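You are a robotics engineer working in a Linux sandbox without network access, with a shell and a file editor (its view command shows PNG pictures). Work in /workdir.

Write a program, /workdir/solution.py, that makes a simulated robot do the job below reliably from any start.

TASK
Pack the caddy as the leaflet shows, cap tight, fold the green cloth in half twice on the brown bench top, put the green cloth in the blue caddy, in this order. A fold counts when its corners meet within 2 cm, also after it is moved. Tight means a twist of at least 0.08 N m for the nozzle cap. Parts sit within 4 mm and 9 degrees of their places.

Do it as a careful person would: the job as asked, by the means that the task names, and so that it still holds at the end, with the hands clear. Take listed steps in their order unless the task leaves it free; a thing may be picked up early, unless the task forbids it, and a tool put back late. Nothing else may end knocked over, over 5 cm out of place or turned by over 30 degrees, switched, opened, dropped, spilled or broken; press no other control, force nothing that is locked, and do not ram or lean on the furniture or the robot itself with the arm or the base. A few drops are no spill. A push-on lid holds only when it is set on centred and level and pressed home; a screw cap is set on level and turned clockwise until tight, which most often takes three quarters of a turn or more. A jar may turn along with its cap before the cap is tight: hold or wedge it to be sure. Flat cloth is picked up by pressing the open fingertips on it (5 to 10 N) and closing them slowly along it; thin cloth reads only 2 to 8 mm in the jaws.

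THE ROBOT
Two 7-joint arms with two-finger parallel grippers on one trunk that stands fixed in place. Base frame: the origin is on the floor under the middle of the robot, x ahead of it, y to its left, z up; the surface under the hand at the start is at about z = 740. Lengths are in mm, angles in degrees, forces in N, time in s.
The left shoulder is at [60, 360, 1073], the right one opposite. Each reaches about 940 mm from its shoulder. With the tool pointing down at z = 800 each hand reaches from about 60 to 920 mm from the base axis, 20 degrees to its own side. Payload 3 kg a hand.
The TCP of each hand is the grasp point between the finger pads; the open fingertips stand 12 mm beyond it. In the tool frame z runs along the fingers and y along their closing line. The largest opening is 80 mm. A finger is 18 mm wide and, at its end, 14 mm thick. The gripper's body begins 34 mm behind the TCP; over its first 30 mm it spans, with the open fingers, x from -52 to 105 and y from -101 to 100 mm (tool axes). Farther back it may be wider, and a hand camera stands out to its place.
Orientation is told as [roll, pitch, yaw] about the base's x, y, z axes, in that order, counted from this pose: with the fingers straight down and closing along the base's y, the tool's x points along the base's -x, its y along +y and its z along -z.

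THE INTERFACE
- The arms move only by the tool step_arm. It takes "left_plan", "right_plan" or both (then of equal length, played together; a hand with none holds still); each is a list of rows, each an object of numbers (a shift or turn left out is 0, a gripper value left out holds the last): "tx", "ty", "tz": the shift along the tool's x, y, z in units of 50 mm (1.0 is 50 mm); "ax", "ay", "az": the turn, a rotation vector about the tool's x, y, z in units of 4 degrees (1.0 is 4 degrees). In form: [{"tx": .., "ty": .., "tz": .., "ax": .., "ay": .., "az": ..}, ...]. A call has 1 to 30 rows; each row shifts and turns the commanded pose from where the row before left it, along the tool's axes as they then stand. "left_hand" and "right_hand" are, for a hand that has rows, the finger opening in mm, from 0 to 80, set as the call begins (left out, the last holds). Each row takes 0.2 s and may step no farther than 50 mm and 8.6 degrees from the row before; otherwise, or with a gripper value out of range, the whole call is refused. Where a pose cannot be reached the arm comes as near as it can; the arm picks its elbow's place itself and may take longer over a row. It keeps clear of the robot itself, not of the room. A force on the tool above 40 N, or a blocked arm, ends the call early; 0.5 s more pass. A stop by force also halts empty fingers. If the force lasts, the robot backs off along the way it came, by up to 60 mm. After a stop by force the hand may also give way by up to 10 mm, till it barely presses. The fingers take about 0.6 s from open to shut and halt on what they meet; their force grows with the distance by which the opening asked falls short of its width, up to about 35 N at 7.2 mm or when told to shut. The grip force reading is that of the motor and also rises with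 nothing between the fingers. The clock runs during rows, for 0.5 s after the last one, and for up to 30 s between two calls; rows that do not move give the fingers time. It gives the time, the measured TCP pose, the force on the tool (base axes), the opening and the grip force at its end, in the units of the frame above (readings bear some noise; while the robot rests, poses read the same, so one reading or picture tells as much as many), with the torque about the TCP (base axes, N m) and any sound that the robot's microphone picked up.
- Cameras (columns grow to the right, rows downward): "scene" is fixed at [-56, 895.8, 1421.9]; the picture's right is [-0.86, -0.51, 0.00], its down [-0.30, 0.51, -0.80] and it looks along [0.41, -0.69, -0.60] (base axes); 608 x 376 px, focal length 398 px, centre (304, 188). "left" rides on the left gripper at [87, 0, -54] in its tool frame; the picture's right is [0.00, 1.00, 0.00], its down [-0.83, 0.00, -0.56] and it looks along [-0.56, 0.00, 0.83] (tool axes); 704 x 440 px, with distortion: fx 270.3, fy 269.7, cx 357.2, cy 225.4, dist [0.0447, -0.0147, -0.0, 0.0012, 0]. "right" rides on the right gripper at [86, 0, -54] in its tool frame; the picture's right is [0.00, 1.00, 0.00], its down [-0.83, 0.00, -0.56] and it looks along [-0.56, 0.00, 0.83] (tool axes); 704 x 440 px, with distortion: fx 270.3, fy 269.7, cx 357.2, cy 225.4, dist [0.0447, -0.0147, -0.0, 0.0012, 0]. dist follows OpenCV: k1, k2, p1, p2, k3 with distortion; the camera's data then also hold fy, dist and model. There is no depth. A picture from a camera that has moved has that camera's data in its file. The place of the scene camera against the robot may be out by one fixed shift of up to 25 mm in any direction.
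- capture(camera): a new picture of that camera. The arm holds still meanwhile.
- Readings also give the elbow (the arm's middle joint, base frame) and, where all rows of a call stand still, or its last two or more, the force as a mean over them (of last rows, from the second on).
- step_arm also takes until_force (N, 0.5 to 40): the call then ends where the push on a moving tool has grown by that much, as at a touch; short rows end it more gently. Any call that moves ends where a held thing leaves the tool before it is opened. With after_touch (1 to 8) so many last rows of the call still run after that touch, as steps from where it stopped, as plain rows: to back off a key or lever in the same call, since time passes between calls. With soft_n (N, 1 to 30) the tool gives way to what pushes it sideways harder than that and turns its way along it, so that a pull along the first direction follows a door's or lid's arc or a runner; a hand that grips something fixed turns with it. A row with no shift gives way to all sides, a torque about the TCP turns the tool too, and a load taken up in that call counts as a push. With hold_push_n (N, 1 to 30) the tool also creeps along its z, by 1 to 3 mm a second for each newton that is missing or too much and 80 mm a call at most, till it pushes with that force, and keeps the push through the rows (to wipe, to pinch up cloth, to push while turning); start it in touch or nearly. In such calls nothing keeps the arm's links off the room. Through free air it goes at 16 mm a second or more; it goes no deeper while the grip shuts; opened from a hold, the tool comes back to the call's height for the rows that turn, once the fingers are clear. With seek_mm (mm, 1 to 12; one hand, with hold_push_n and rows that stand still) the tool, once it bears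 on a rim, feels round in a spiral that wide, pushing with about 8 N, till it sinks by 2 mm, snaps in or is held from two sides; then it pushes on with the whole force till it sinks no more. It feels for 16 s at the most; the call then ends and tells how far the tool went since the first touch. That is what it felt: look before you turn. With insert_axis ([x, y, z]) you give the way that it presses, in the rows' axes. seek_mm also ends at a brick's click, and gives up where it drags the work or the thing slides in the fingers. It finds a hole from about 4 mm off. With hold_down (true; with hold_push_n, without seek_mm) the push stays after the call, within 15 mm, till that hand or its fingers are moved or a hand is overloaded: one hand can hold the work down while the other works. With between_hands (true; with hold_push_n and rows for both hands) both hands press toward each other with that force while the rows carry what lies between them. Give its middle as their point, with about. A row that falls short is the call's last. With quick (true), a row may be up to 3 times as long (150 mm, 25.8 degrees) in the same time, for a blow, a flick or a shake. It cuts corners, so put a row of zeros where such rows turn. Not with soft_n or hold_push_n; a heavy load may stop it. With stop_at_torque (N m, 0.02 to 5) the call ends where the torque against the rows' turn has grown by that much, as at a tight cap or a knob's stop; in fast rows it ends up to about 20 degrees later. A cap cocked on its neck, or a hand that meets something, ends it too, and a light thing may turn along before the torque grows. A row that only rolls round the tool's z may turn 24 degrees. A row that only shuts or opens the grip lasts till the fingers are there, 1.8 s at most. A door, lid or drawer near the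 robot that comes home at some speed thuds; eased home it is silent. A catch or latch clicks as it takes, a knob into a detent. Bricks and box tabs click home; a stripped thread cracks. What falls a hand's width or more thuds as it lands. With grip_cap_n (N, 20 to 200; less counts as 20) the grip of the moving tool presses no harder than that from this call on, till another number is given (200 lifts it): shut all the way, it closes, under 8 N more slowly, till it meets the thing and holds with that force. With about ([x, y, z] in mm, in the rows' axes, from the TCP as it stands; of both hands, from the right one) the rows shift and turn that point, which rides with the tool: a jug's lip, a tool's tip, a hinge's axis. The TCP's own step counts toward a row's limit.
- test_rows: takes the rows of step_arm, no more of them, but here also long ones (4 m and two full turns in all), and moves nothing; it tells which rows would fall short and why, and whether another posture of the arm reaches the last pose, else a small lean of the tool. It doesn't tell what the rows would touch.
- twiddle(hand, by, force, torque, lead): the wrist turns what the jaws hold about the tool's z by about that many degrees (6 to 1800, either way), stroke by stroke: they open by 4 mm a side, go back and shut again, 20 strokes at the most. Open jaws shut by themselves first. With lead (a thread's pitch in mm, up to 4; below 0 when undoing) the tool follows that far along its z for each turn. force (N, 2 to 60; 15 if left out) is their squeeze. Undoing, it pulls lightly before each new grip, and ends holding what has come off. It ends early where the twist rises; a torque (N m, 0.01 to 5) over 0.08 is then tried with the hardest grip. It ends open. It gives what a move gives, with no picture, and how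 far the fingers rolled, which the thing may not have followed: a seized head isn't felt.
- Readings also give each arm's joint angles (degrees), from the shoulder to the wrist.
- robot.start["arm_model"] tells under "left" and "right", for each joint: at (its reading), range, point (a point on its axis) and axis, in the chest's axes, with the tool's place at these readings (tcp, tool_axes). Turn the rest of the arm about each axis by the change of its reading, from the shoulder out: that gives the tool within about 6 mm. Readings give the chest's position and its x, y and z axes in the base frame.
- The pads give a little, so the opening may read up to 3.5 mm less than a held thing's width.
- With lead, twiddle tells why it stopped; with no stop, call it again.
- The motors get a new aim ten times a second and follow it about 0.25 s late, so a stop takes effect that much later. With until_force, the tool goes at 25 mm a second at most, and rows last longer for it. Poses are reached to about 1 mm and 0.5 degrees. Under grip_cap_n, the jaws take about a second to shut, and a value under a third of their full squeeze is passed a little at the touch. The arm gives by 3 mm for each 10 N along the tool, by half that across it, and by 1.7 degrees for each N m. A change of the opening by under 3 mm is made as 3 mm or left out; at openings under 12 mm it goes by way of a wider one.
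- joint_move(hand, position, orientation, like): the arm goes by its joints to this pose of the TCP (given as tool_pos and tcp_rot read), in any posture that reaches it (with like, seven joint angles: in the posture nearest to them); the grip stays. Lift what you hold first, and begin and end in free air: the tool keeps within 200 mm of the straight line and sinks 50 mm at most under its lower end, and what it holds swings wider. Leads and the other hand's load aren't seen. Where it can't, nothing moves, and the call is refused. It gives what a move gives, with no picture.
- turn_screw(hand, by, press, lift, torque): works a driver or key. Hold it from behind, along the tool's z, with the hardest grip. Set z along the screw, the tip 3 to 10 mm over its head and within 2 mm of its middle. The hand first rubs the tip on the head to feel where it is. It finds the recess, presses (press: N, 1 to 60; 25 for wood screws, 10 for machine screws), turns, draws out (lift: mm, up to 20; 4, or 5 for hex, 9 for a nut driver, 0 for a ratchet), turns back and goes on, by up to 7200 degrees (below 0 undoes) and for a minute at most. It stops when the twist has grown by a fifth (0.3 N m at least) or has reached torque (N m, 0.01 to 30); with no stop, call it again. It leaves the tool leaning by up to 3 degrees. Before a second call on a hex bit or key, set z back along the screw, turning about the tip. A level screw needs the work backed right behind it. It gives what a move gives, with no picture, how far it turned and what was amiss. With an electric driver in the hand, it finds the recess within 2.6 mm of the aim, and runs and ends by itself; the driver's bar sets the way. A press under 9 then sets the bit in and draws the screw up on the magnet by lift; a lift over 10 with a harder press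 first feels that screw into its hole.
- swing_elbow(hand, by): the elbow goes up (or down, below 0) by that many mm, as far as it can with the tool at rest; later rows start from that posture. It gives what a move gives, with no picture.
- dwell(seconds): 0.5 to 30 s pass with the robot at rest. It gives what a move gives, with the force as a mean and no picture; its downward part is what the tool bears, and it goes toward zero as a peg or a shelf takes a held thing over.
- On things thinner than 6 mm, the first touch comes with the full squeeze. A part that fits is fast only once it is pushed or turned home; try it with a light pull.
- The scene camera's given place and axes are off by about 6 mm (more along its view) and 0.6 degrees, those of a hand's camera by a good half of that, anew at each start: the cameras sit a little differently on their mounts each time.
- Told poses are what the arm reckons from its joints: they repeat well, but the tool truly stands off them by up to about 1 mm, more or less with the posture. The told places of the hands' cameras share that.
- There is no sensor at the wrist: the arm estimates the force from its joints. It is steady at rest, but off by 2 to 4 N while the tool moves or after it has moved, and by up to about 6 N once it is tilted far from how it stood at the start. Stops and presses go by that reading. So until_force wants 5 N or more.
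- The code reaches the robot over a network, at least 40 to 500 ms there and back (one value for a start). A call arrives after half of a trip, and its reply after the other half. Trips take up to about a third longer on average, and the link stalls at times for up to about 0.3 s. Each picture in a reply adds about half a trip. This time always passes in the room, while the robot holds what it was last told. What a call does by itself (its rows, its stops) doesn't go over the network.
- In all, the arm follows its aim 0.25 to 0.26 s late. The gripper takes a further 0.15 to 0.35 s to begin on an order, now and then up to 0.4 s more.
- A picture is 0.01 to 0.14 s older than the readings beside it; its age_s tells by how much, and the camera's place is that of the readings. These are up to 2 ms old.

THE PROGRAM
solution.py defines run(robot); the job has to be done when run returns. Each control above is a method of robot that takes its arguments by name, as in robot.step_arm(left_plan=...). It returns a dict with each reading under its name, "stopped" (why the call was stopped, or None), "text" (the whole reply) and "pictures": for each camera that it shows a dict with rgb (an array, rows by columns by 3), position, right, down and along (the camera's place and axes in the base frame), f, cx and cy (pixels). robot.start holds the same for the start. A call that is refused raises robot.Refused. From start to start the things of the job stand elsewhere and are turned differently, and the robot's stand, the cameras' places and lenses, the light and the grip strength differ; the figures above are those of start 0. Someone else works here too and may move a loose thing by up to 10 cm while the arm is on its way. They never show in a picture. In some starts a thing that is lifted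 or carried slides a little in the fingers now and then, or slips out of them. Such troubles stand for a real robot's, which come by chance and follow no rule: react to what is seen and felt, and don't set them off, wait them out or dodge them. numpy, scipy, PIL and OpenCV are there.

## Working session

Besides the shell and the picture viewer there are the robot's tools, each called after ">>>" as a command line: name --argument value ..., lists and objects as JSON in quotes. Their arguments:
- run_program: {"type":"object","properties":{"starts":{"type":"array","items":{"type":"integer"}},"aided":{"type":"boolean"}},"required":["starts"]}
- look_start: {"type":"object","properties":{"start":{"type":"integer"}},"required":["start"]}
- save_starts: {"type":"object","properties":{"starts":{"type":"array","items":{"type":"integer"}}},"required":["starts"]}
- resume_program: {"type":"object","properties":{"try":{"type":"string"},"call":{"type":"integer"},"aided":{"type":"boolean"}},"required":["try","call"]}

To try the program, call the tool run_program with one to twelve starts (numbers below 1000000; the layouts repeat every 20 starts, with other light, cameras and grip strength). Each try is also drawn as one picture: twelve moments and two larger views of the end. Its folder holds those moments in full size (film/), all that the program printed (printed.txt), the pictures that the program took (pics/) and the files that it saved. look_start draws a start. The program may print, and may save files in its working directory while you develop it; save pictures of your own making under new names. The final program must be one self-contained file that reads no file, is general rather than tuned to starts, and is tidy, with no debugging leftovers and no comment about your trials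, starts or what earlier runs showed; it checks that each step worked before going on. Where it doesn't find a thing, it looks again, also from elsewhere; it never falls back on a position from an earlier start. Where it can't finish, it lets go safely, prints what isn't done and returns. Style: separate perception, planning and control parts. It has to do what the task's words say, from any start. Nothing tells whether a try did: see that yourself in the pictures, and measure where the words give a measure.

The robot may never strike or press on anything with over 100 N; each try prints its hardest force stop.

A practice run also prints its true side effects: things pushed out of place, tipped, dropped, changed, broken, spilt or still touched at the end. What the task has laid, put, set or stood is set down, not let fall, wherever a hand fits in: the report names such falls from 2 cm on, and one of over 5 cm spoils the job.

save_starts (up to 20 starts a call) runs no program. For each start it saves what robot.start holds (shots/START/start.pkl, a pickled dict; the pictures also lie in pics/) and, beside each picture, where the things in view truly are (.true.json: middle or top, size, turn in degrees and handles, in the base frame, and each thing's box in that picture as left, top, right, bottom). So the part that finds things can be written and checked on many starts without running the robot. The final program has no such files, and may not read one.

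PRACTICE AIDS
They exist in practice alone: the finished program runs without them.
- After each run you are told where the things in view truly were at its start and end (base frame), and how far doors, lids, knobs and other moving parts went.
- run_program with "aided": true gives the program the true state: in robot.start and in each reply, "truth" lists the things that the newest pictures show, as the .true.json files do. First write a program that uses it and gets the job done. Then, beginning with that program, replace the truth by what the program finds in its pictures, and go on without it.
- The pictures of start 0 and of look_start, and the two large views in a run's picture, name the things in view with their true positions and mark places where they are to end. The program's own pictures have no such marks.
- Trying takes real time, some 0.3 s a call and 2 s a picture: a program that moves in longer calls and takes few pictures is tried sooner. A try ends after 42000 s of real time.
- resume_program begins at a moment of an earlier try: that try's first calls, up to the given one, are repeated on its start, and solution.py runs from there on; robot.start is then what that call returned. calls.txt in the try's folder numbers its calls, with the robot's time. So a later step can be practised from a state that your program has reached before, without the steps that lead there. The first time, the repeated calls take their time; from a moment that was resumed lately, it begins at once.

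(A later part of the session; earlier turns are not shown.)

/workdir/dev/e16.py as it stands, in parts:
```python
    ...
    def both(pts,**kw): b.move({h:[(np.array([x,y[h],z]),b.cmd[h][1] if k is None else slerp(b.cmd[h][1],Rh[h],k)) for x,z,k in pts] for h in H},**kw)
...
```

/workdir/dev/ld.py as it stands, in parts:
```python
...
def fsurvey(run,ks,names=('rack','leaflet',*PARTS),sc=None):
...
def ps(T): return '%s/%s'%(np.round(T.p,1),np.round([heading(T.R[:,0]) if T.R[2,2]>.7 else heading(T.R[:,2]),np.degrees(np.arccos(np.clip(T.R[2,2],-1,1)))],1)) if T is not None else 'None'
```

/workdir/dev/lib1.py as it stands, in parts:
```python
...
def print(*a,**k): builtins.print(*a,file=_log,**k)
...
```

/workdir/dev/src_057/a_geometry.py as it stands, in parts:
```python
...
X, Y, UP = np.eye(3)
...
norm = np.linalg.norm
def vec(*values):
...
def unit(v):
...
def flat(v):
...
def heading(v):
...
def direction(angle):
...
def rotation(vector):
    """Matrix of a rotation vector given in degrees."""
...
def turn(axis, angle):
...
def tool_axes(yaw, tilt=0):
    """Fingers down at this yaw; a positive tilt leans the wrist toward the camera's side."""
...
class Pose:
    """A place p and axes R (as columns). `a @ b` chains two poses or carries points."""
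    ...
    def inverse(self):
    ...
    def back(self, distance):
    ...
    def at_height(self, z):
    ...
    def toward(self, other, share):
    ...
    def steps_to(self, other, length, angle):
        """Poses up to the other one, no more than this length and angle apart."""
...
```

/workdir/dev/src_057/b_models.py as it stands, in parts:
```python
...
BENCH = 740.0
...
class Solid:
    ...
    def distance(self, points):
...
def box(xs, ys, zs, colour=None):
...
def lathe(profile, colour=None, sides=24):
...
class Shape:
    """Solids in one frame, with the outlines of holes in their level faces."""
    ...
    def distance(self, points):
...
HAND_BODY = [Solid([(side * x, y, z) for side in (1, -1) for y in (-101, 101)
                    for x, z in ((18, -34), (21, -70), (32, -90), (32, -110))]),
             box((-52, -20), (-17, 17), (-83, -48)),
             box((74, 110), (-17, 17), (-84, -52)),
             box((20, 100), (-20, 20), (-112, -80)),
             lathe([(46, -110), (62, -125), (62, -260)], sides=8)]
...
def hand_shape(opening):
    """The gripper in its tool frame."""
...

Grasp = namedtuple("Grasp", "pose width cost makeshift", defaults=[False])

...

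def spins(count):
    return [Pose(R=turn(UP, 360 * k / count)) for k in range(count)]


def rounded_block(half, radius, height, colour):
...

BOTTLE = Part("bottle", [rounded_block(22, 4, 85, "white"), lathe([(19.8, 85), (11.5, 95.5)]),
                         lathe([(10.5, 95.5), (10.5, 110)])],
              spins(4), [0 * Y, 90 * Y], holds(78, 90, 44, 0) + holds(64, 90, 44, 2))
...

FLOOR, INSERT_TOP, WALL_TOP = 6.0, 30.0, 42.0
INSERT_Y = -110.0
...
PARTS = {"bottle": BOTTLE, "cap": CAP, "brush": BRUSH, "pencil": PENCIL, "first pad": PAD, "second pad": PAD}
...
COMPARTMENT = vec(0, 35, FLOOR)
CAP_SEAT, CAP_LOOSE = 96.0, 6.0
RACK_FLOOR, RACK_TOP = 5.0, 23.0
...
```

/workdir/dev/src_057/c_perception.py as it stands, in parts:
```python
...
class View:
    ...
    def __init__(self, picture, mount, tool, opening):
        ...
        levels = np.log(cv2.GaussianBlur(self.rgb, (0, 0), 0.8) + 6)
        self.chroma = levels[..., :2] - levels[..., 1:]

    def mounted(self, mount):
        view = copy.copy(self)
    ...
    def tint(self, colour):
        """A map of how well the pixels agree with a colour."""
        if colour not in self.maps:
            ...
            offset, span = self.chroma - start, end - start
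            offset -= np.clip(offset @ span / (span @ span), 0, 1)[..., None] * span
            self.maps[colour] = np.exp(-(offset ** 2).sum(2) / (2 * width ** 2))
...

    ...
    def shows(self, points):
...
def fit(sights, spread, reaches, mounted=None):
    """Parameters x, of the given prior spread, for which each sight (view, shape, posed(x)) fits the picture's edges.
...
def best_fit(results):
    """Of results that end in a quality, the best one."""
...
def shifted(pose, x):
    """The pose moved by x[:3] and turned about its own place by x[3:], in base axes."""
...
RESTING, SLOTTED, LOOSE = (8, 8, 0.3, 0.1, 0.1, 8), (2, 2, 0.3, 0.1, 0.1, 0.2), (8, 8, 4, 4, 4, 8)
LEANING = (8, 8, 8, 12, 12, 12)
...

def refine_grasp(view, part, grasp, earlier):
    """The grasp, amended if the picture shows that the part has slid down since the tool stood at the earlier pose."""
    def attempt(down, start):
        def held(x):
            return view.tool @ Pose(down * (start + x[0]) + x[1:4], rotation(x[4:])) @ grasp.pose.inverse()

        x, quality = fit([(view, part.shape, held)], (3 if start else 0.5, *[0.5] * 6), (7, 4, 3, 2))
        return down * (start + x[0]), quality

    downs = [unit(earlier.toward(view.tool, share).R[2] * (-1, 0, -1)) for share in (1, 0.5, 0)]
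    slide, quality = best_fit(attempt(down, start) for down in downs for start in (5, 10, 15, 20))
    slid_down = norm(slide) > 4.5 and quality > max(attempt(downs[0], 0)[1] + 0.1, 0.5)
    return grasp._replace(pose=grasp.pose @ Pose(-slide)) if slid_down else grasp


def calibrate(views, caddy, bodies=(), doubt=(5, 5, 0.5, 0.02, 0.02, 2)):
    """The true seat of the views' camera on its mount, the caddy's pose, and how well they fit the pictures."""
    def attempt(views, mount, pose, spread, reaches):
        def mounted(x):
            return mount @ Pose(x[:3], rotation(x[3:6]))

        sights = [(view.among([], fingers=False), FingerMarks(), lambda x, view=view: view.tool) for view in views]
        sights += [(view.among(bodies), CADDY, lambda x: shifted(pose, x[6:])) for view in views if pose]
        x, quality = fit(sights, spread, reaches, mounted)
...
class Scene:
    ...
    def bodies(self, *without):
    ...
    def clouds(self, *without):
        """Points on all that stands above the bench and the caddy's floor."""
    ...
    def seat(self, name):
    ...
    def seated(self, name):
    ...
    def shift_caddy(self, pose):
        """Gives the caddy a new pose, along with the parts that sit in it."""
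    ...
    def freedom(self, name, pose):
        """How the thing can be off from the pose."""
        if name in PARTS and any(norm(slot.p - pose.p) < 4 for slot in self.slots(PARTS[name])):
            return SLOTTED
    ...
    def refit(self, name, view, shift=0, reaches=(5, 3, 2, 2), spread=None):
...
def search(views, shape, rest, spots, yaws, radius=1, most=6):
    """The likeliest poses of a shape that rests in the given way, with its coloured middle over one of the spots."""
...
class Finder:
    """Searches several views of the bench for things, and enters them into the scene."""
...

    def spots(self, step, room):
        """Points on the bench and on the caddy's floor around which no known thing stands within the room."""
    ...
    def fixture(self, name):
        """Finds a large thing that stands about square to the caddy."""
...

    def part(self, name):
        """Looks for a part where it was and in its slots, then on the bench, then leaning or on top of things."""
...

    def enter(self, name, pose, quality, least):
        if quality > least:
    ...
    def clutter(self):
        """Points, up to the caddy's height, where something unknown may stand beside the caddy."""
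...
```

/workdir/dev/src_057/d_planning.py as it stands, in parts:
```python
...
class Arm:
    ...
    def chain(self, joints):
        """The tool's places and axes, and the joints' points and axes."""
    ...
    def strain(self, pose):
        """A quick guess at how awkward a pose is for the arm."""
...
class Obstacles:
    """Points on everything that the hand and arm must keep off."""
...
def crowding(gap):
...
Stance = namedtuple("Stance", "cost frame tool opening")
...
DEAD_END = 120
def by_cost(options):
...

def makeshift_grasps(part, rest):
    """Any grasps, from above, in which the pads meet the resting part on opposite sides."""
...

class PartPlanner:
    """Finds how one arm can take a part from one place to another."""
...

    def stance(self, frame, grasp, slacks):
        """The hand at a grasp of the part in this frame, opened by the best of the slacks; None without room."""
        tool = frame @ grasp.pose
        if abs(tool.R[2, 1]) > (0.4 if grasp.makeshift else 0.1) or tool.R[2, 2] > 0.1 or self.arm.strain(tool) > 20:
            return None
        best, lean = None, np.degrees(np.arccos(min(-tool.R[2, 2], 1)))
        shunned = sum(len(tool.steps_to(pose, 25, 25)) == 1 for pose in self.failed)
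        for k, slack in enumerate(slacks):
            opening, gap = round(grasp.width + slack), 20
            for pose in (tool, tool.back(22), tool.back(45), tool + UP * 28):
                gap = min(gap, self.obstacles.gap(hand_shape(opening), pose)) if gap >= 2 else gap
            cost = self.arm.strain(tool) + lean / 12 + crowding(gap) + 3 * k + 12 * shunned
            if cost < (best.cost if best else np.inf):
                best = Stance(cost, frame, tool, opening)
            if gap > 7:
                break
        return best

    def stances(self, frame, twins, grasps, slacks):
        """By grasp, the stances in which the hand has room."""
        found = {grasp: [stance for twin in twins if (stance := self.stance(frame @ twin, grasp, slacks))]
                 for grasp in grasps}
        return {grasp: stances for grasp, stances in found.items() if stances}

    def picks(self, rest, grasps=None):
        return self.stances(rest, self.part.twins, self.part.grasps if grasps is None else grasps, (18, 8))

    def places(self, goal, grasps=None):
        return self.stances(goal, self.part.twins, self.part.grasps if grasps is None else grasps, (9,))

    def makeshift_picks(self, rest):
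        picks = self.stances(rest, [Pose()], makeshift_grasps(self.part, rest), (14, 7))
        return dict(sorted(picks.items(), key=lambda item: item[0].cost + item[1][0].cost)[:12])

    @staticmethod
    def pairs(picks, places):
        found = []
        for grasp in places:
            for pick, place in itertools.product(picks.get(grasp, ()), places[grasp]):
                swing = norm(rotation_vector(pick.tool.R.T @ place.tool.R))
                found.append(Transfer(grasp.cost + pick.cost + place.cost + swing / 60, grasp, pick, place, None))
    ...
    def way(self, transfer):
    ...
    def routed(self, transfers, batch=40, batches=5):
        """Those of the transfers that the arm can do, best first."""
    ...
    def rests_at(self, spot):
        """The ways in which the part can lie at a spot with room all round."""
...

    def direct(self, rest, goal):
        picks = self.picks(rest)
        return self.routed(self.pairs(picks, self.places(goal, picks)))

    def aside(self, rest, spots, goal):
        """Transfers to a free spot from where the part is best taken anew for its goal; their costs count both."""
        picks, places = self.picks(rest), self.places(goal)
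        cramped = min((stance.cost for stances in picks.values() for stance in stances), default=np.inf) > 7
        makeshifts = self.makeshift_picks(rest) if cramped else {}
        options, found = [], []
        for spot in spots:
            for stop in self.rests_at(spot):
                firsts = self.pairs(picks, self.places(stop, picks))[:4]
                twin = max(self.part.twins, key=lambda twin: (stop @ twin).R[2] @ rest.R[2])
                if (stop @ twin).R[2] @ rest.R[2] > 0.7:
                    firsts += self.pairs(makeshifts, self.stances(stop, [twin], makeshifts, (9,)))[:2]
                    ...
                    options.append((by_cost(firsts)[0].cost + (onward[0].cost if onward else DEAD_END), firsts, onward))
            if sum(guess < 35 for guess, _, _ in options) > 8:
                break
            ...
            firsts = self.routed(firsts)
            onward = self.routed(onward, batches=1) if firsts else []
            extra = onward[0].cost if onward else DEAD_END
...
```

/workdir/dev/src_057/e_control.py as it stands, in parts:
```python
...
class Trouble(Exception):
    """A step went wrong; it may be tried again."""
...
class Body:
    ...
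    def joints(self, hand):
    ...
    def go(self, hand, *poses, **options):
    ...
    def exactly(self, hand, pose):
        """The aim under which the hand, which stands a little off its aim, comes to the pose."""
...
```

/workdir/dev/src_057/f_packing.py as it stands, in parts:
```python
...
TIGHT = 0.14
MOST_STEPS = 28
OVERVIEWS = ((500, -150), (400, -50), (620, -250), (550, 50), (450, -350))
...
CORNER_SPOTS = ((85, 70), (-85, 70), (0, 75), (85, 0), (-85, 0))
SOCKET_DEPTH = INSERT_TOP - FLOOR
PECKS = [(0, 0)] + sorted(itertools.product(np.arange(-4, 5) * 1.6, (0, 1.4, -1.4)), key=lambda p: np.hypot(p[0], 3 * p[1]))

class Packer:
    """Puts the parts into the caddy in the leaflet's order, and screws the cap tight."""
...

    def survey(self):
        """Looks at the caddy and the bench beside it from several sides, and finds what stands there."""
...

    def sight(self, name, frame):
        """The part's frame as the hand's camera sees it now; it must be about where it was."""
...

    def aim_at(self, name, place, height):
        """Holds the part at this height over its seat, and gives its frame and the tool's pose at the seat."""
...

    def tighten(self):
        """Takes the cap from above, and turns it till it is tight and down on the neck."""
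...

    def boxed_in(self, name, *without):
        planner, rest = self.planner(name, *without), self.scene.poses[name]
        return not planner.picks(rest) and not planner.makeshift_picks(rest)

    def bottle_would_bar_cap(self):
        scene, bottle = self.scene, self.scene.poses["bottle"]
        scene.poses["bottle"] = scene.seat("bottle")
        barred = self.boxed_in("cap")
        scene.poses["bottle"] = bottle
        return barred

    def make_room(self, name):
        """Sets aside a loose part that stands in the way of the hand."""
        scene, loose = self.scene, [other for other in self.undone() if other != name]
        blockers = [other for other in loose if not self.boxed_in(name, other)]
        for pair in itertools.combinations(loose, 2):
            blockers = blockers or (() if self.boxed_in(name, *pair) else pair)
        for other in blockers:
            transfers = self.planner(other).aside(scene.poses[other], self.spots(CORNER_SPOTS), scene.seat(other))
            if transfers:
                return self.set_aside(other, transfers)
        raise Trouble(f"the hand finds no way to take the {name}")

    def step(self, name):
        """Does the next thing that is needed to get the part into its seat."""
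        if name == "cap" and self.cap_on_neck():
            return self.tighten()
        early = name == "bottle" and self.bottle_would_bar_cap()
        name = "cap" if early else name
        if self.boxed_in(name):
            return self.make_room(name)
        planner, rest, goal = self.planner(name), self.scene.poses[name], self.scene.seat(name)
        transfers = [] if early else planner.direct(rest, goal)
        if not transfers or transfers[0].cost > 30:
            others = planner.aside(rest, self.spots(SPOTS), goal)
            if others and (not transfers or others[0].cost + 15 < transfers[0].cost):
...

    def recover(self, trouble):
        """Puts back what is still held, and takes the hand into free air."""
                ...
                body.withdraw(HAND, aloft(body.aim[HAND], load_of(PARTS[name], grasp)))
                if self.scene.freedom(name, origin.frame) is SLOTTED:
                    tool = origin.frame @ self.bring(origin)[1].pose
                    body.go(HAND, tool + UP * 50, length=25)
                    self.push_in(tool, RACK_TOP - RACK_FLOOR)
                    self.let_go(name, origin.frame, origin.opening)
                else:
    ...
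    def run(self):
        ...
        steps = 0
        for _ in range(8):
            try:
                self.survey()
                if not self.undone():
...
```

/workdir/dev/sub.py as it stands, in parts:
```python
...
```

```bash
cd /workdir; cat > /tmp/e.py <<'E'
exec(open('/workdir/dev/sub.py').read())
# ---- models
between(B,'Grasp = namedtuple','def spins(count)','''Grasp = namedtuple("Grasp", "pose width cost")


def holds(height, closing, width, cost, short=0, tilts=range(-90, 91, 10)):
    """Grasps across a part's axis at this height, with the closing line at this heading."""
    return [Grasp(Pose(UP * height, tool_axes(closing - 90, tilt)).back(short), width, cost) for tilt in tilts]


def skims(heights, closing, width, thickness, leans):
    """Grasps for a thin part that lies flat, with the fingertips just clear of the top that it lies on."""
    grasps = []
    for height, lean in itertools.product(heights, leans):
        short = 12 + 9 * np.tan(np.radians(lean)) - (thickness / 2 - 1.4) / np.cos(np.radians(lean))
        grasps += holds(height, closing, width, 3 + lean / 15, short, tilts=(90 - lean, lean - 90))
    return grasps


def end_holds(length, off_axis, cost):
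    """Grasps on the two end faces of a part."""
    return [Grasp(Pose((off_axis, 0, length / 2), turn(Y, 90) @ tool_axes(yaw)), length, cost) for yaw in (90, -90)]


def either_way(*tilts):
    return [side * tilt for tilt in tilts for side in (1, -1)]


class Part:
    """A thing to pack. Its frame stands at the middle of its foot, as it is to sit in the caddy.

    twins: turns that leave it looking the same. rests: turns in which it can be set on a level top;
    tipped: those in which it may come to lie besides. grasps: exact enough to seat it; makeshifts: only to move it.
    """

    def __init__(self, solids, twins, rests, grasps, makeshifts, tipped=()):
        self.shape, self.twins = Shape(solids, spacing=3), twins
        self.height = self.shape.corners[:, 2].max()
        self.middle = UP * self.height / 2
        self.flip = Pose(self.shape.core.mean(0) * 2, turn(X, 180))
        self.rests, self.tipped = ([self.resting(rotation(way)) for way in ways] for ways in (rests, tipped))
        self.grasps, self.makeshifts = (list(filter(self.clears_hand, some)) for some in (grasps, makeshifts))

    def resting(self, R):
        return Pose(-flat(R @ self.middle) - UP * (self.shape.corners @ R[2]).min(), R)

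    def yaws(self, rest, step):
        """The turns about the upright in which the part looks different when it rests that way."""
        alike = sum(np.allclose(rest.R[2] @ twin.R, rest.R[2], atol=0.01) for twin in self.twins)
        return range(0, 360 // alike, step)

    def clears_hand(self, grasp):
        points = grasp.pose.inverse() @ self.shape.points
        bulges = (np.abs(points[:, 1]) > grasp.width / 2 + 1) & (np.abs(points[:, 0]) < 9) & (points[:, 2] < 12)
        return not bulges.any() and min(solid.distance(points).min() for solid in HAND_BODY) > 2.5


''')
between(B,'BOTTLE = Part(','FLOOR, INSERT_TOP','''BOTTLE = Part([rounded_block(22, 4, 85, "white"), lathe([(19.8, 85), (11.5, 95.5)]), lathe([(10.5, 95.5), (10.5, 110)])],
              spins(4), [0 * Y, 90 * Y], holds(78, 90, 44, 0) + holds(64, 90, 44, 2),
              holds(45, 90, 44, 4, 12, either_way(60, 75, 90)) + holds(25, 90, 44, 6, 12, either_way(60, 75, 90))
              + holds(106, 90, 21, 6, 5, either_way(20, 80, 90)) + holds(106, 45, 21, 6, 5, either_way(20)))
CAP = Part([lathe([(14.9, 0), (14.9, 16.1)], "red"), lathe([(4.5, 16.1), (1.9, 40)])],
           spins(24), [90 * Y, 0 * Y],
           holds(9.5, 90, 30, 0, tilts=either_way(20, 30, 40, 50, 60, 70))
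           + holds(9.5, 90, 30, 5, tilts=either_way(10, 80)) + holds(14.5, 90, 30, 2, tilts=[0]),
           [grasp for height in (5, 10, 15) for grasp in holds(height, 90, 30, 3, 7, either_way(15, 50, 65, 80))]
           + end_holds(16, 19.5, 5) + holds(30, 90, 8, 9, 5, either_way(50, 65, 80)),
           tipped=[118.5 * Y])
BRUSH = Part([lathe([(7.9, 0), (7.9, 81)], "orange"), lathe([(7.6, 81), (7.6, 98)]),
              lathe([(8.3, 98), (11.3, 116.7), (9.6, 126)])],
             spins(24), [88.5 * Y], holds(80, 90, 16, 0) + holds(76, 90, 16, 2, 4.5) + skims([80], 90, 16, 16, (10, 20)),
             skims((25, 45, 62), 90, 16, 16, (0, 15, 30)))
PENCIL = Part([box((-3.9, 3.9), (-6.8, 6.8), (0, 104), "yellow"), lathe([(4, 104), (0.5, 121.5)], sides=8)],
              spins(2), [90 * Y], holds(92, 90, 14, 0) + holds(92, 0, 8, 2) + skims([90], 90, 14, 7.8, (0, 10, 20)),
              skims((20, 45, 68), 90, 14, 7.8, (0, 10, 20)) + skims((20, 45, 68, 90), 0, 8, 13.6, (0, 15, 30)),
              tipped=[90 * X])
PAD = Part([box((-6, 6), (-20, 20), (0, 60), "wood")],
           spins(2) + [spin @ Pose(UP * 60, turn(Y, 180)) for spin in spins(2)], [0 * Y, 90 * Y, 90 * X],
           holds(55, 90, 40, 0) + holds(54, 0, 12, 1) + skims([50], 90, 40, 12, (0, 10, 20, 30, 40)),
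           skims((30, 40), 90, 40, 12, (0, 15, 30)) + end_holds(60, 7.4, 5)
           + holds(30, 0, 12, 3, 18, either_way(60, 75, 90)) + holds(58, 0, 12, 3, 3, either_way(0, 15, 30)))

''')
# ---- perception
sub(C,'''        self.chroma = levels[..., :2] - levels[..., 1:]
''','''        self.chroma = levels[..., :2] - levels[..., 1:]
        self.glare = np.clip((self.rgb[..., 0] - 235) / 60, 0, 0.3)
''')
sub(C,'''        """A map of how well the pixels agree with a colour."""''','''        """A map of how well the pixels agree with a colour; overexposed red may be redder than it shows."""''')
sub(C,'''            offset -= np.clip(offset @ span''','''            offset[..., 0] += np.clip(-offset[..., 0], 0, self.glare) * (self.chroma[..., 1] > 0.3)
            offset -= np.clip(offset @ span''')
between(C,'def refine_grasp','def calibrate','''def refine_grasp(view, part, grasp, earlier):
    """The grasp, amended if the part has clearly swivelled, or slid down since the tool stood at the earlier pose."""
    def attempt(down, slide, swivel):
        def moved(x):
            return Pose(down * (slide + x[0]), turn(Y, swivel + x[1]))

        def held(x):
            return view.tool @ Pose(x[2:5], rotation(x[5:])) @ moved(x) @ grasp.pose.inverse()

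        spread = (3 if slide or swivel else 0.5, 3 if swivel else 0.1, *[0.5] * 6)
        x, quality = fit([(view, part.shape, held)], spread, (7, 4, 3, 2))
        return moved(x), quality - 0.04 * bool(swivel)

    downs = [unit(earlier.toward(view.tool, share).R[2] * (-1, 0, -1)) for share in (1, 0.5, 0)]
    change, quality = best_fit([attempt(down, slide, 0) for down in downs for slide in (5, 10, 15, 20)]
                               + [attempt(downs[0], 0, swivel) for swivel in either_way(4, 8, 13, 20)])
    clear = norm(change @ grasp.pose.inverse().p - grasp.pose.inverse().p) > 4.5
    if clear and quality > max(attempt(downs[0], 0, 0)[1] + 0.1, 0.5):
        return grasp._replace(pose=grasp.pose @ change.inverse())
    return grasp


''')
sub(C,'''        if name in PARTS and any(norm(slot.p - pose.p) < 4 for slot in self.slots(PARTS[name])):''',
'''        if name in PARTS and pose.R[2, 2] > 0.99 and any(norm(slot.p - pose.p) < 4 for slot in self.slots(PARTS[name])):''')
between(C,'    def part(self, name):','    def enter(self','''    def guesses(self, part):
        """Batches of poses and their freedom: on the bench, on top of things, then aslant in any way."""
        for rest in part.rests + part.tipped:
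            yield search(self.views, part.shape, rest, self.spots(3, 3), part.yaws(rest, 15)), None
        if part is CAP:
            neck = self.scene.seat("cap") + UP * CAP_LOOSE
            yield [shifted(neck, (0, 0, 0, *direction(angle) * 18)) for angle in range(0, 360, 45)], LEANING
        lying = [rest for rest in part.rests + part.tipped if abs(rest.R[2, 2]) < 0.1]
        slants = [Pose(R=turn(np.cross(UP, rest.R[:, 2]), angle)) @ rest
                  for angle in either_way(20, 45, 70, 90) for rest in lying]
        for rest in part.rests + part.tipped + slants:
            core = rest @ part.shape.core.mean(0)
            rest = part.resting(rest.R)
            spots = np.vstack([flat(self.spots(4, -100)) + UP * (BENCH + height) for height in range(4, 45, 10)])
            yield search(self.views, part.shape, rest, spots, part.yaws(rest, 15), radius=2), LEANING

    def part(self, name):
        """Looks for a part where it was and in its slots, then farther afield."""
        part, poses = PARTS[name], self.scene.poses
        known = [poses.pop(name)] if name in poses else []
        taken = [pose.p for other, pose in poses.items() if other in PARTS]
        slots = [slot for slot in self.scene.slots(part) if all(norm(slot.p - place) > 10 for place in taken)]
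        found, batches = self.best(name, known + slots), self.guesses(part)
        for enough in itertools.chain([0.65] * len(part.rests + part.tipped), itertools.repeat(0.6)):
            guesses, spread = next(batches, (None, None)) if found[1] < enough else (None, None)
            if guesses is None:
                break
            pose, quality = self.best(name, guesses, (12, 9, 6, 4, 3, 2, 2) if spread else (5, 3, 2, 2), spread)
            found = best_fit([found, (pose, quality - 0.05 * bool(spread))])
        if found[0] and part is not PAD:
            pose, quality = self.best(name, [found[0] @ part.flip], spread=LEANING)
            found = best_fit([found, (pose, quality - 0.05)])
        return self.enter(name, *found, least=0.47)

''')
sub(C,'''            core = rest @ part.shape.core.mean(0)
''','')
# ---- planning
between(D,'def makeshift_grasps','class PartPlanner','')
between(D,'    def stance(self, frame','    @staticmethod','''    def stance(self, frame, grasp, slacks):
        """The hand at a grasp of the part in this frame, opened by the best of the slacks; None without room."""
        tool = frame @ grasp.pose
        if tool.R[2, 2] > 0.1 or self.arm.strain(tool) > 20:
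            return None
        best, lean = None, np.degrees(np.arccos(min(-tool.R[2, 2], 1)))
        shunned = sum(len(tool.steps_to(pose, 25, 25)) == 1 for pose in self.failed)
        for k, slack in enumerate(slacks):
            opening, gap = round(grasp.width + slack), 20
            for pose in (tool, tool.back(22), tool.back(45), tool + UP * 28):
                gap = min(gap, self.obstacles.gap(hand_shape(opening), pose)) if gap >= 2 else gap
            cost = self.arm.strain(tool) + lean / 12 + 10 * abs(tool.R[2, 1]) + crowding(gap) + 3 * k + 12 * shunned
            if cost < (best.cost if best else np.inf):
                best = Stance(cost, frame, tool, opening)
            if gap > 7:
                break
        return best

    def stances(self, frame, grasps, slacks):
        """By grasp, the stances in which the hand has room and its closing line is as level as can be."""
        found, frames = {}, [frame @ twin for twin in self.part.twins]
        for grasp in grasps:
            slants = np.abs([each.R[2] @ grasp.pose.R[:, 1] for each in frames])
            level = itertools.compress(frames, slants < min(slants.min() + 0.08, 0.45))
            found[grasp] = [stance for each in level if (stance := self.stance(each, grasp, slacks))]
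        return {grasp: stances for grasp, stances in found.items() if stances}

    def picks(self, rest, grasps):
        return self.stances(rest, grasps, (18, 8))

    def places(self, goal, grasps):
        return self.stances(goal, grasps, (9,))

    def any_picks(self, rest):
        """The best picks, makeshifts among them, and the cost of the very best."""
        picks = self.picks(rest, self.part.grasps + self.part.makeshifts)
        costs = {grasp: grasp.cost + by_cost(stances)[0].cost for grasp, stances in picks.items()}
        return {grasp: picks[grasp] for grasp in sorted(costs, key=costs.get)[:16]}, min(costs.values(), default=np.inf)

''')
between(D,'    def direct(self','            if sum(guess < 35','''    def direct(self, rest, goal):
        picks = self.picks(rest, self.part.grasps)
        return self.routed(self.pairs(picks, self.places(goal, picks)))

    def aside(self, rest, spots, goal, later):
        """Transfers to a free spot from where a later planner best takes the part to its goal; costs count both."""
        picks, places = self.any_picks(rest)[0], later.places(goal, self.part.grasps)
        options, found = [], []
        for spot in spots:
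            for stop in self.rests_at(spot):
                firsts = self.pairs(picks, self.places(stop, picks))[:6]
                if firsts:
                    onward = self.pairs(later.picks(stop, places), places)
                    options.append((firsts[0].cost + (onward[0].cost if onward else DEAD_END), firsts, onward))
''')
sub(D,'onward = self.routed(onward, batches=1)','onward = later.routed(onward, batches=1)')
# ---- packing
sub(F,'MOST_STEPS = 28','MOST_SURVEYS, MOST_STEPS = 16, 40')
between(F,'SOCKET_DEPTH =','class Packer','''SOCKET_DEPTH, NECK_DEPTH = INSERT_TOP - FLOOR, BOTTLE.height - CAP_SEAT - CAP_LOOSE
PECKS = sorted(((1.5 * (i + j % 2 / 2), 1.3 * j) for i in range(-4, 5) for j in range(-2, 3)),
               key=lambda peck: np.hypot(peck[0], 1.15 * peck[1]))


''')
between(F,'    def survey(self)','    def spots(self','''    def survey(self, count):
        """Looks at the caddy and the bench beside it from several sides, anew each time, and finds what stands there."""
        body, scene, change = self.body, self.scene, direction(137 * count) * min(count, 2) * 20
        body.grip([HAND], 80, rest=0)
        view, caddy = self.overview()
        views = [view]
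        for stations in (SURVEY, SECOND_SURVEY):
            views += [body.look_from(HAND, caddy.p + eye + change, yaw, caddy.p + target) for eye, yaw, target in stations]
            mount, seen, quality = calibrate(views, caddy, scene.bodies("caddy", "leaflet"))
            if quality < 0.45:
                raise Trouble("the caddy is not where it was")
            body.mounts[HAND] = mount
            scene.shift_caddy(seen)
            finder = Finder(scene, [view.mounted(body.mounts[HAND]) for view in views])
            finder.fixture("rack")
            missing = [name for name in ("leaflet", *sorted(PARTS, key=lambda name: name != "cap"))
                       if not (finder.part if name in PARTS else finder.fixture)(name)]
            if not missing:
                scene.clutter = finder.clutter()
                self.tight &= scene.seated("cap")
                return
        raise Trouble(f"the {missing[0]} is not to be seen")

    def planner(self, name, *without, scene=None):
        body, scene = self.body, scene or self.scene
        obstacles = Obstacles(scene.clouds(name, *without), scene.poses["caddy"])
        return PartPlanner(body.arms[HAND], body.joints(HAND), body.aim[HAND], obstacles, PARTS[name], self.failed)

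    def later(self, name):
        """A planner for the time when the part's turn has come."""
        scene = copy.deepcopy(self.scene)
        for other in itertools.takewhile(lambda other: other != name, PARTS):
            scene.poses[other] = scene.seat(other)
        return self.planner(name, scene=scene)

    def asides(self, name, offsets):
        scene = self.scene
        spots = [scene.poses["caddy"] @ (COMPARTMENT + (x, y, 0)) for x, y in offsets]
        return self.planner(name).aside(scene.poses[name], spots, scene.seat(name), self.later(name))

''')
between(F,'    def spots(self','    def sight(self','')
between(F,'    def aim_at(self','    def tighten(self','''    def seat_in_sight(self, name, view):
        """The frame in which the part is to be let go, by this picture."""
        scene = self.scene
        self.follow_caddy(view)
        if name != "cap":
            return scene.seat(name)
        bottle, quality = scene.refit("bottle", view, spread=(1.2, 1.2, 0.1, 0.1, 0.1, 1))
        if quality < 0.35:
            raise Trouble("the bottle is not where it was")
        return scene.seat(name) + flat(bottle.p - scene.poses["bottle"].p) + UP * CAP_LOOSE

    def push_in(self, tool, depth, tries):
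        """Lowers the held part into a hole of this depth, pecking about where it meets the rim. True once it is in."""
        body, closing = self.body, tool.R[:, 1]
        for across, along in PECKS[:tries]:
            aim = tool + np.cross(closing, UP) * across + closing * along
            body.go(HAND, body.exactly(HAND, aim + UP * (depth + 5)), length=6)
            aim = body.exactly(HAND, aim)
            touched = body.go(HAND, aim + UP * (depth - 9), length=1.4, until_force=6)
            if body.pose(HAND).p[2] - tool.p[2] < depth - (2.8 if depth < 9 else 5):
                if depth < 9:
                    return True
                body.go(HAND, aim + UP * 0.3, length=2.5, until_force=8)
                if body.pose(HAND).p[2] - tool.p[2] < depth - 10:
                    return True
            body.go(HAND, body.aim[HAND].at_height(tool.p[2] + depth + 7), length=6)
        return False

    def insert(self, name, transfers):
        """Puts the part into its socket, or the cap on the bottle's neck."""
        body, place = self.body, self.take(name, transfers).place
        twin, depth = self.scene.seat(name).inverse() @ place.frame, NECK_DEPTH if name == "cap" else SOCKET_DEPTH
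        view, grasp = self.bring(place)
        self.follow_caddy(view)
        frame = self.scene.seat(name) @ twin
        for tries in (7, 13, 31):
            body.go(HAND, frame @ grasp.pose + UP * (depth + 26), length=25)
            view, grasp = self.watch_grasp(view.tool)
            frame = self.seat_in_sight(name, view) @ twin
            if self.push_in(frame @ grasp.pose, depth, tries):
                return self.check_seat(name, self.let_go(name, frame, place.opening))
        raise Trouble(f"the {name} does not go in")

    def check_seat(self, name, view):
        if self.scene.refit(name, view, spread=(1, 1, 0.7, 1, 1, 2))[1] < 0.4:
            raise Trouble(f"the {name} does not show in its seat")

    def cap_on_neck(self):
        offset = self.scene.seat("cap").inverse() @ self.scene.poses["cap"]
        return norm(offset.p) < CAP_LOOSE + 4 and offset.R[2, 2] > 0.99

''')
sub(F,'''            touched = body.go(HAND, aim + UP * (depth - 9), length=1.4, until_force=6)
            if body.pose(HAND).p[2] - tool.p[2] < depth - (2.8 if depth < 9 else 5):
                if depth < 9:
                    return True
                body.go(HAND, aim + UP * 0.3, length=2.5, until_force=8)
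                if body.pose(HAND).p[2] - tool.p[2] < depth - 10:
                    return True
''','''            body.go(HAND, aim + UP * (depth - 9), length=1.4, until_force=6)
            if 5 < body.pose(HAND).p[2] - tool.p[2] < depth - 5:
                body.go(HAND, aim + UP * 0.3, length=2.5, until_force=8)
            if body.pose(HAND).p[2] - tool.p[2] < depth * 0.63:
                return True
''')
between(F,'    def boxed_in(self','    def recover(self','''    def boxed_in(self, name, *without):
        return not self.planner(name, *without).any_picks(self.scene.poses[name])[0]

    def bottle_would_hamper_cap(self):
        now, then = (planner.any_picks(self.scene.poses["cap"])[1] for planner in (self.planner("cap"), self.later("cap")))
        return then == np.inf or then > now + 5

    def make_room(self, name):
        """Sets aside a loose part that stands in the way of the hand."""
        loose = [other for other in self.undone() if other != name]
        blockers = [other for other in loose if not self.boxed_in(name, other)]
        for pair in itertools.combinations(loose, 2):
            blockers = blockers or (() if self.boxed_in(name, *pair) else pair)
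        for other in blockers:
            transfers = self.asides(other, CORNER_SPOTS)
            if transfers:
                return self.set_aside(other, transfers)
        raise Trouble(f"the hand finds no way to take the {name}")

    def step(self, name):
        """Does the next thing that is needed to get the part into its seat."""
        if name == "cap" and self.cap_on_neck():
            return self.tighten()
        early = name == "bottle" and self.bottle_would_hamper_cap()
        name = "cap" if early else name
        if self.boxed_in(name):
            return self.make_room(name)
        transfers = [] if early else self.planner(name).direct(self.scene.poses[name], self.scene.seat(name))
        if not transfers or transfers[0].cost > 30:
            others = self.asides(name, SPOTS)
            if others and (not transfers or others[0].cost + 15 < transfers[0].cost):
                return self.set_aside(name, others)
        self.insert(name, transfers)

''')
sub(F,'''                if self.scene.freedom(name, origin.frame) is SLOTTED:
                    tool = origin.frame @ self.bring(origin)[1].pose
                    body.go(HAND, tool + UP * 50, length=25)
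                    self.push_in(tool, RACK_TOP - RACK_FLOOR)
''','''                if name != "cap" and self.scene.freedom(name, origin.frame) is SLOTTED:
                    tool = origin.frame @ self.bring(origin)[1].pose
                    body.go(HAND, tool + UP * 50, length=25)
                    self.push_in(tool, RACK_TOP - RACK_FLOOR, 31)
''')
sub(F,'''        for _ in range(8):
            try:
                self.survey()''','''        for count in range(MOST_SURVEYS):
            try:
                self.survey(count)''')
E
python3 /tmp/e.py; cat dev/t12.py; grep -n "part.name\|\.name" src/*.py dev/log.py | head
```

```text
exec(open('/workdir/dev/ld.py').read())
d=lambda T:'(%d,%d)'%(wrap(heading(T.R[:,1])-90),round(np.degrees(np.arctan2(-T.R[2,0],-T.R[2,2]))))
class R: pass
def setup(n):
    a=sorted(glob.glob(f'runs/03[67]_start{n}'))[-1]; r=R(); r.start=load('shots/%d/start.pkl'%(n%20))
    f='/tmp/sc%d.pkl'%n; sc=Scene()
    if os.path.exists(f):
        p,sc.clutter=load(f); sc.poses={k:Pose(*v) for k,v in p.items()}
    else:
        views=[rec(f'{a}/v00{k}.pkl')['view'] for k in range(5)]
        m,caddy,q=calibrate(views,find_caddy(views[0])[0]); sc.poses['caddy']=caddy; F=Finder(sc,[v.mounted(m) for v in views])
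        ok=[F.part(name) if name in PARTS else F.fixture(name) for name in ['rack','leaflet',*PARTS]]; sc.clutter=F.clutter()
        pickle.dump(({k:(v.p,v.R) for k,v in sc.poses.items()},sc.clutter),open(f,'wb'))
    return Packer(Body(r),sc)
dev/log.py:10:def where(): return '>'.join(f.name for f in traceback.extract_stack() if f.filename==__file__ and f.name not in ('where','run','wrapped','call','move','go','__call__','<lambda>','traced','_run'))
```

```bash
cd /workdir; cat > /tmp/e.py <<'E'
exec(open('/workdir/dev/sub.py').read())
between(C,'    def guesses(self, part):','    def enter(self','''    def guesses(self, part, likely):
        """Batches of poses, and whether they are rough: on the bench, on top of things, then aslant in any way."""
        yield likely, False
        rests = part.rests + part.tipped
        for rest in rests:
            yield search(self.views, part.shape, rest, self.spots(3, 3), part.yaws(rest, 15)), False
        if part is CAP:
            neck = self.scene.seat("cap") + UP * CAP_LOOSE
            yield [shifted(neck, vec(0, 0, 0, *direction(angle) * 18)) for angle in range(0, 360, 45)], True
        slants = [part.resting(turn(np.cross(UP, rest.R[:, 2]), angle) @ rest.R)
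                  for angle in either_way(20, 45, 90, 70) for rest in rests if abs(rest.R[2, 2]) < 0.1]
        spots = flat(self.spots(4, -100)) + UP * (BENCH + np.arange(4, 45, 10))[:, None, None]
        for rest in rests + slants:
            yield search(self.views, part.shape, rest, np.vstack(spots), part.yaws(rest, 15), radius=2), True

    def part(self, name):
        """Looks for a part where it was and in its slots, then ever farther afield."""
        part, poses, found = PARTS[name], self.scene.poses, (None, 0)
        known = [poses.pop(name)] if name in poses else []
        taken = [pose.p for other, pose in poses.items() if other in PARTS]
        slots = [slot for slot in self.scene.slots(part) if all(norm(slot.p - place) > 10 for place in taken)]
        for count, (guesses, rough) in enumerate(self.guesses(part, known + slots)):
            pose, quality = self.best(name, guesses, *((12, 9, 6, 4, 3, 2, 2), LEANING) * rough)
            found = best_fit([found, (pose, quality - 0.05 * rough)])
            if found[1] > max(0.66 - 0.015 * count, 0.55):
                break
        if found[0] and part is not PAD:
            pose, quality = self.best(name, [found[0] @ part.flip], spread=LEANING)
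            found = best_fit([found, (pose, quality - 0.05)])
        return self.enter(name, *found, least=0.47)

''')
E
python3 /tmp/e.py; cat > /tmp/a.py <<'E'
exec(open('/workdir/dev/ld.py').read())
_e=Finder.enter
def ent(s,name,pose,q,least):
    global t0
    print('  ',name,ps(pose),'%.2f'%q,'%.0fs'%(time.time()-t0),flush=True); t0=time.time(); return _e(s,name,pose,q,least)
Finder.enter=ent; t0=time.time()
A=(('057_start816',[70,73,75,78,82]),('057_start809',[264,266,268,270,272]),('057_start814',[264,266,268,271,273]),('057_start814',[367,369,371,373,375]),('057_start814',[309,311,313,315,317]),('057_start814',[286,288,290,292,294]))
for R,ks in A[int(sys.argv[1])::2]:
    print(R,ks); sc,m,views,F=fsurvey(R,ks,('rack','cap','bottle','brush','pencil'))
E
(OMP_NUM_THREADS=1 timeout 550 python3 /tmp/a.py 0 > /tmp/o0 2>&1 & OMP_NUM_THREADS=1 timeout 550 python3 /tmp/a.py 1 > /tmp/o1 2>&1; wait); cat /tmp/o0 /tmp/o1; python3 dev/t36.py v 4 057_start814:276,278,288,311,321,323,329,335,342,344,350,360
```

```text
057_start816 [70, 73, 75, 78, 82]
   rack [ 438.3 -319.5  739.9]/[0.  0.1] 0.77 5s
   cap [ 565.  -219.8  849.4]/[-9.7 26.8] 0.75 3s
   bottle [ 565.1 -219.8  829.7]/[-171.6  179.1] 0.70 19s
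   brush [ 503.5 -319.6  744.6]/[0.  0.1] 0.76 0s
   pencil [ 457.7 -319.9  848.3]/[-85.2 179. ] 0.71 0s
057_start814 [264, 266, 268, 271, 273]
   rack [ 587.7 -370.8  740.2]/[0.1 0.1] 0.83 5s
   cap [ 713.1 -269.5  841.4]/[0.1 0. ] 0.79 0s
   bottle [ 713.5 -269.4  829.8]/[176.6 178.9] 0.69 36s
   brush [ 656.3 -270.2  745.4]/[0.1 0. ] 0.73 0s
   pencil [ 612.1 -276.8  774.1]/[42.2 79.3] 0.68 1s
057_start814 [309, 311, 313, 315, 317]
   rack [ 587.6 -370.5  739.8]/[0.1 0.1] 0.82 5s
   cap [ 713.4 -269.5  841.2]/[0. 0.] 0.81 0s
   bottle [ 713.6 -269.5  829.5]/[173.9 179.2] 0.70 23s
   brush [ 655.8 -270.   745.3]/[0. 0.] 0.75 0s
   pencil [ 612.1 -276.5  774.1]/[42.1 79. ] 0.71 2s
057_start809 [264, 266, 268, 270, 272]
   rack [ 487.5 -420.   740.6]/[-0.1  0.1] 0.78 5s
   cap [ 610.2 -320.5  841.9]/[-0.6  0. ] 0.78 0s
   bottle [ 610.6 -320.   831. ]/[-151.2  179.1] 0.77 4s
   brush [ 603.2 -114.7  754. ]/[-94.4  88.5] 0.75 1s
   pencil [ 506.6 -419.8  745.5]/[-0.1  0.1] 0.67 0s
057_start814 [367, 369, 371, 373, 375]
   rack [ 587.6 -370.3  740.5]/[0.1 0.1] 0.85 4s
   cap [ 713.  -269.5  841.5]/[0.1 0. ] 0.85 0s
   bottle [ 713.3 -269.4  829.8]/[176.5 178.2] 0.71 23s
   brush [ 655.4 -270.   745.6]/[0.1 0. ] 0.73 0s
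   pencil [ 632.7 -278.2  864.3]/[159.2 167.8] 0.73 3s
057_start814 [286, 288, 290, 292, 294]
   rack [ 587.5 -370.4  740.4]/[0.1 0.1] 0.84 5s
   cap [ 713.1 -269.3  841.7]/[0. 0.] 0.83 0s
   bottle [ 713.3 -269.1  830. ]/[-159.4  179.3] 0.68 37s
   brush [ 655.7 -269.8  745.7]/[0. 0.] 0.74 0s
   pencil [ 612.  -276.5  774.6]/[42.2 79.3] 0.71 2s
```

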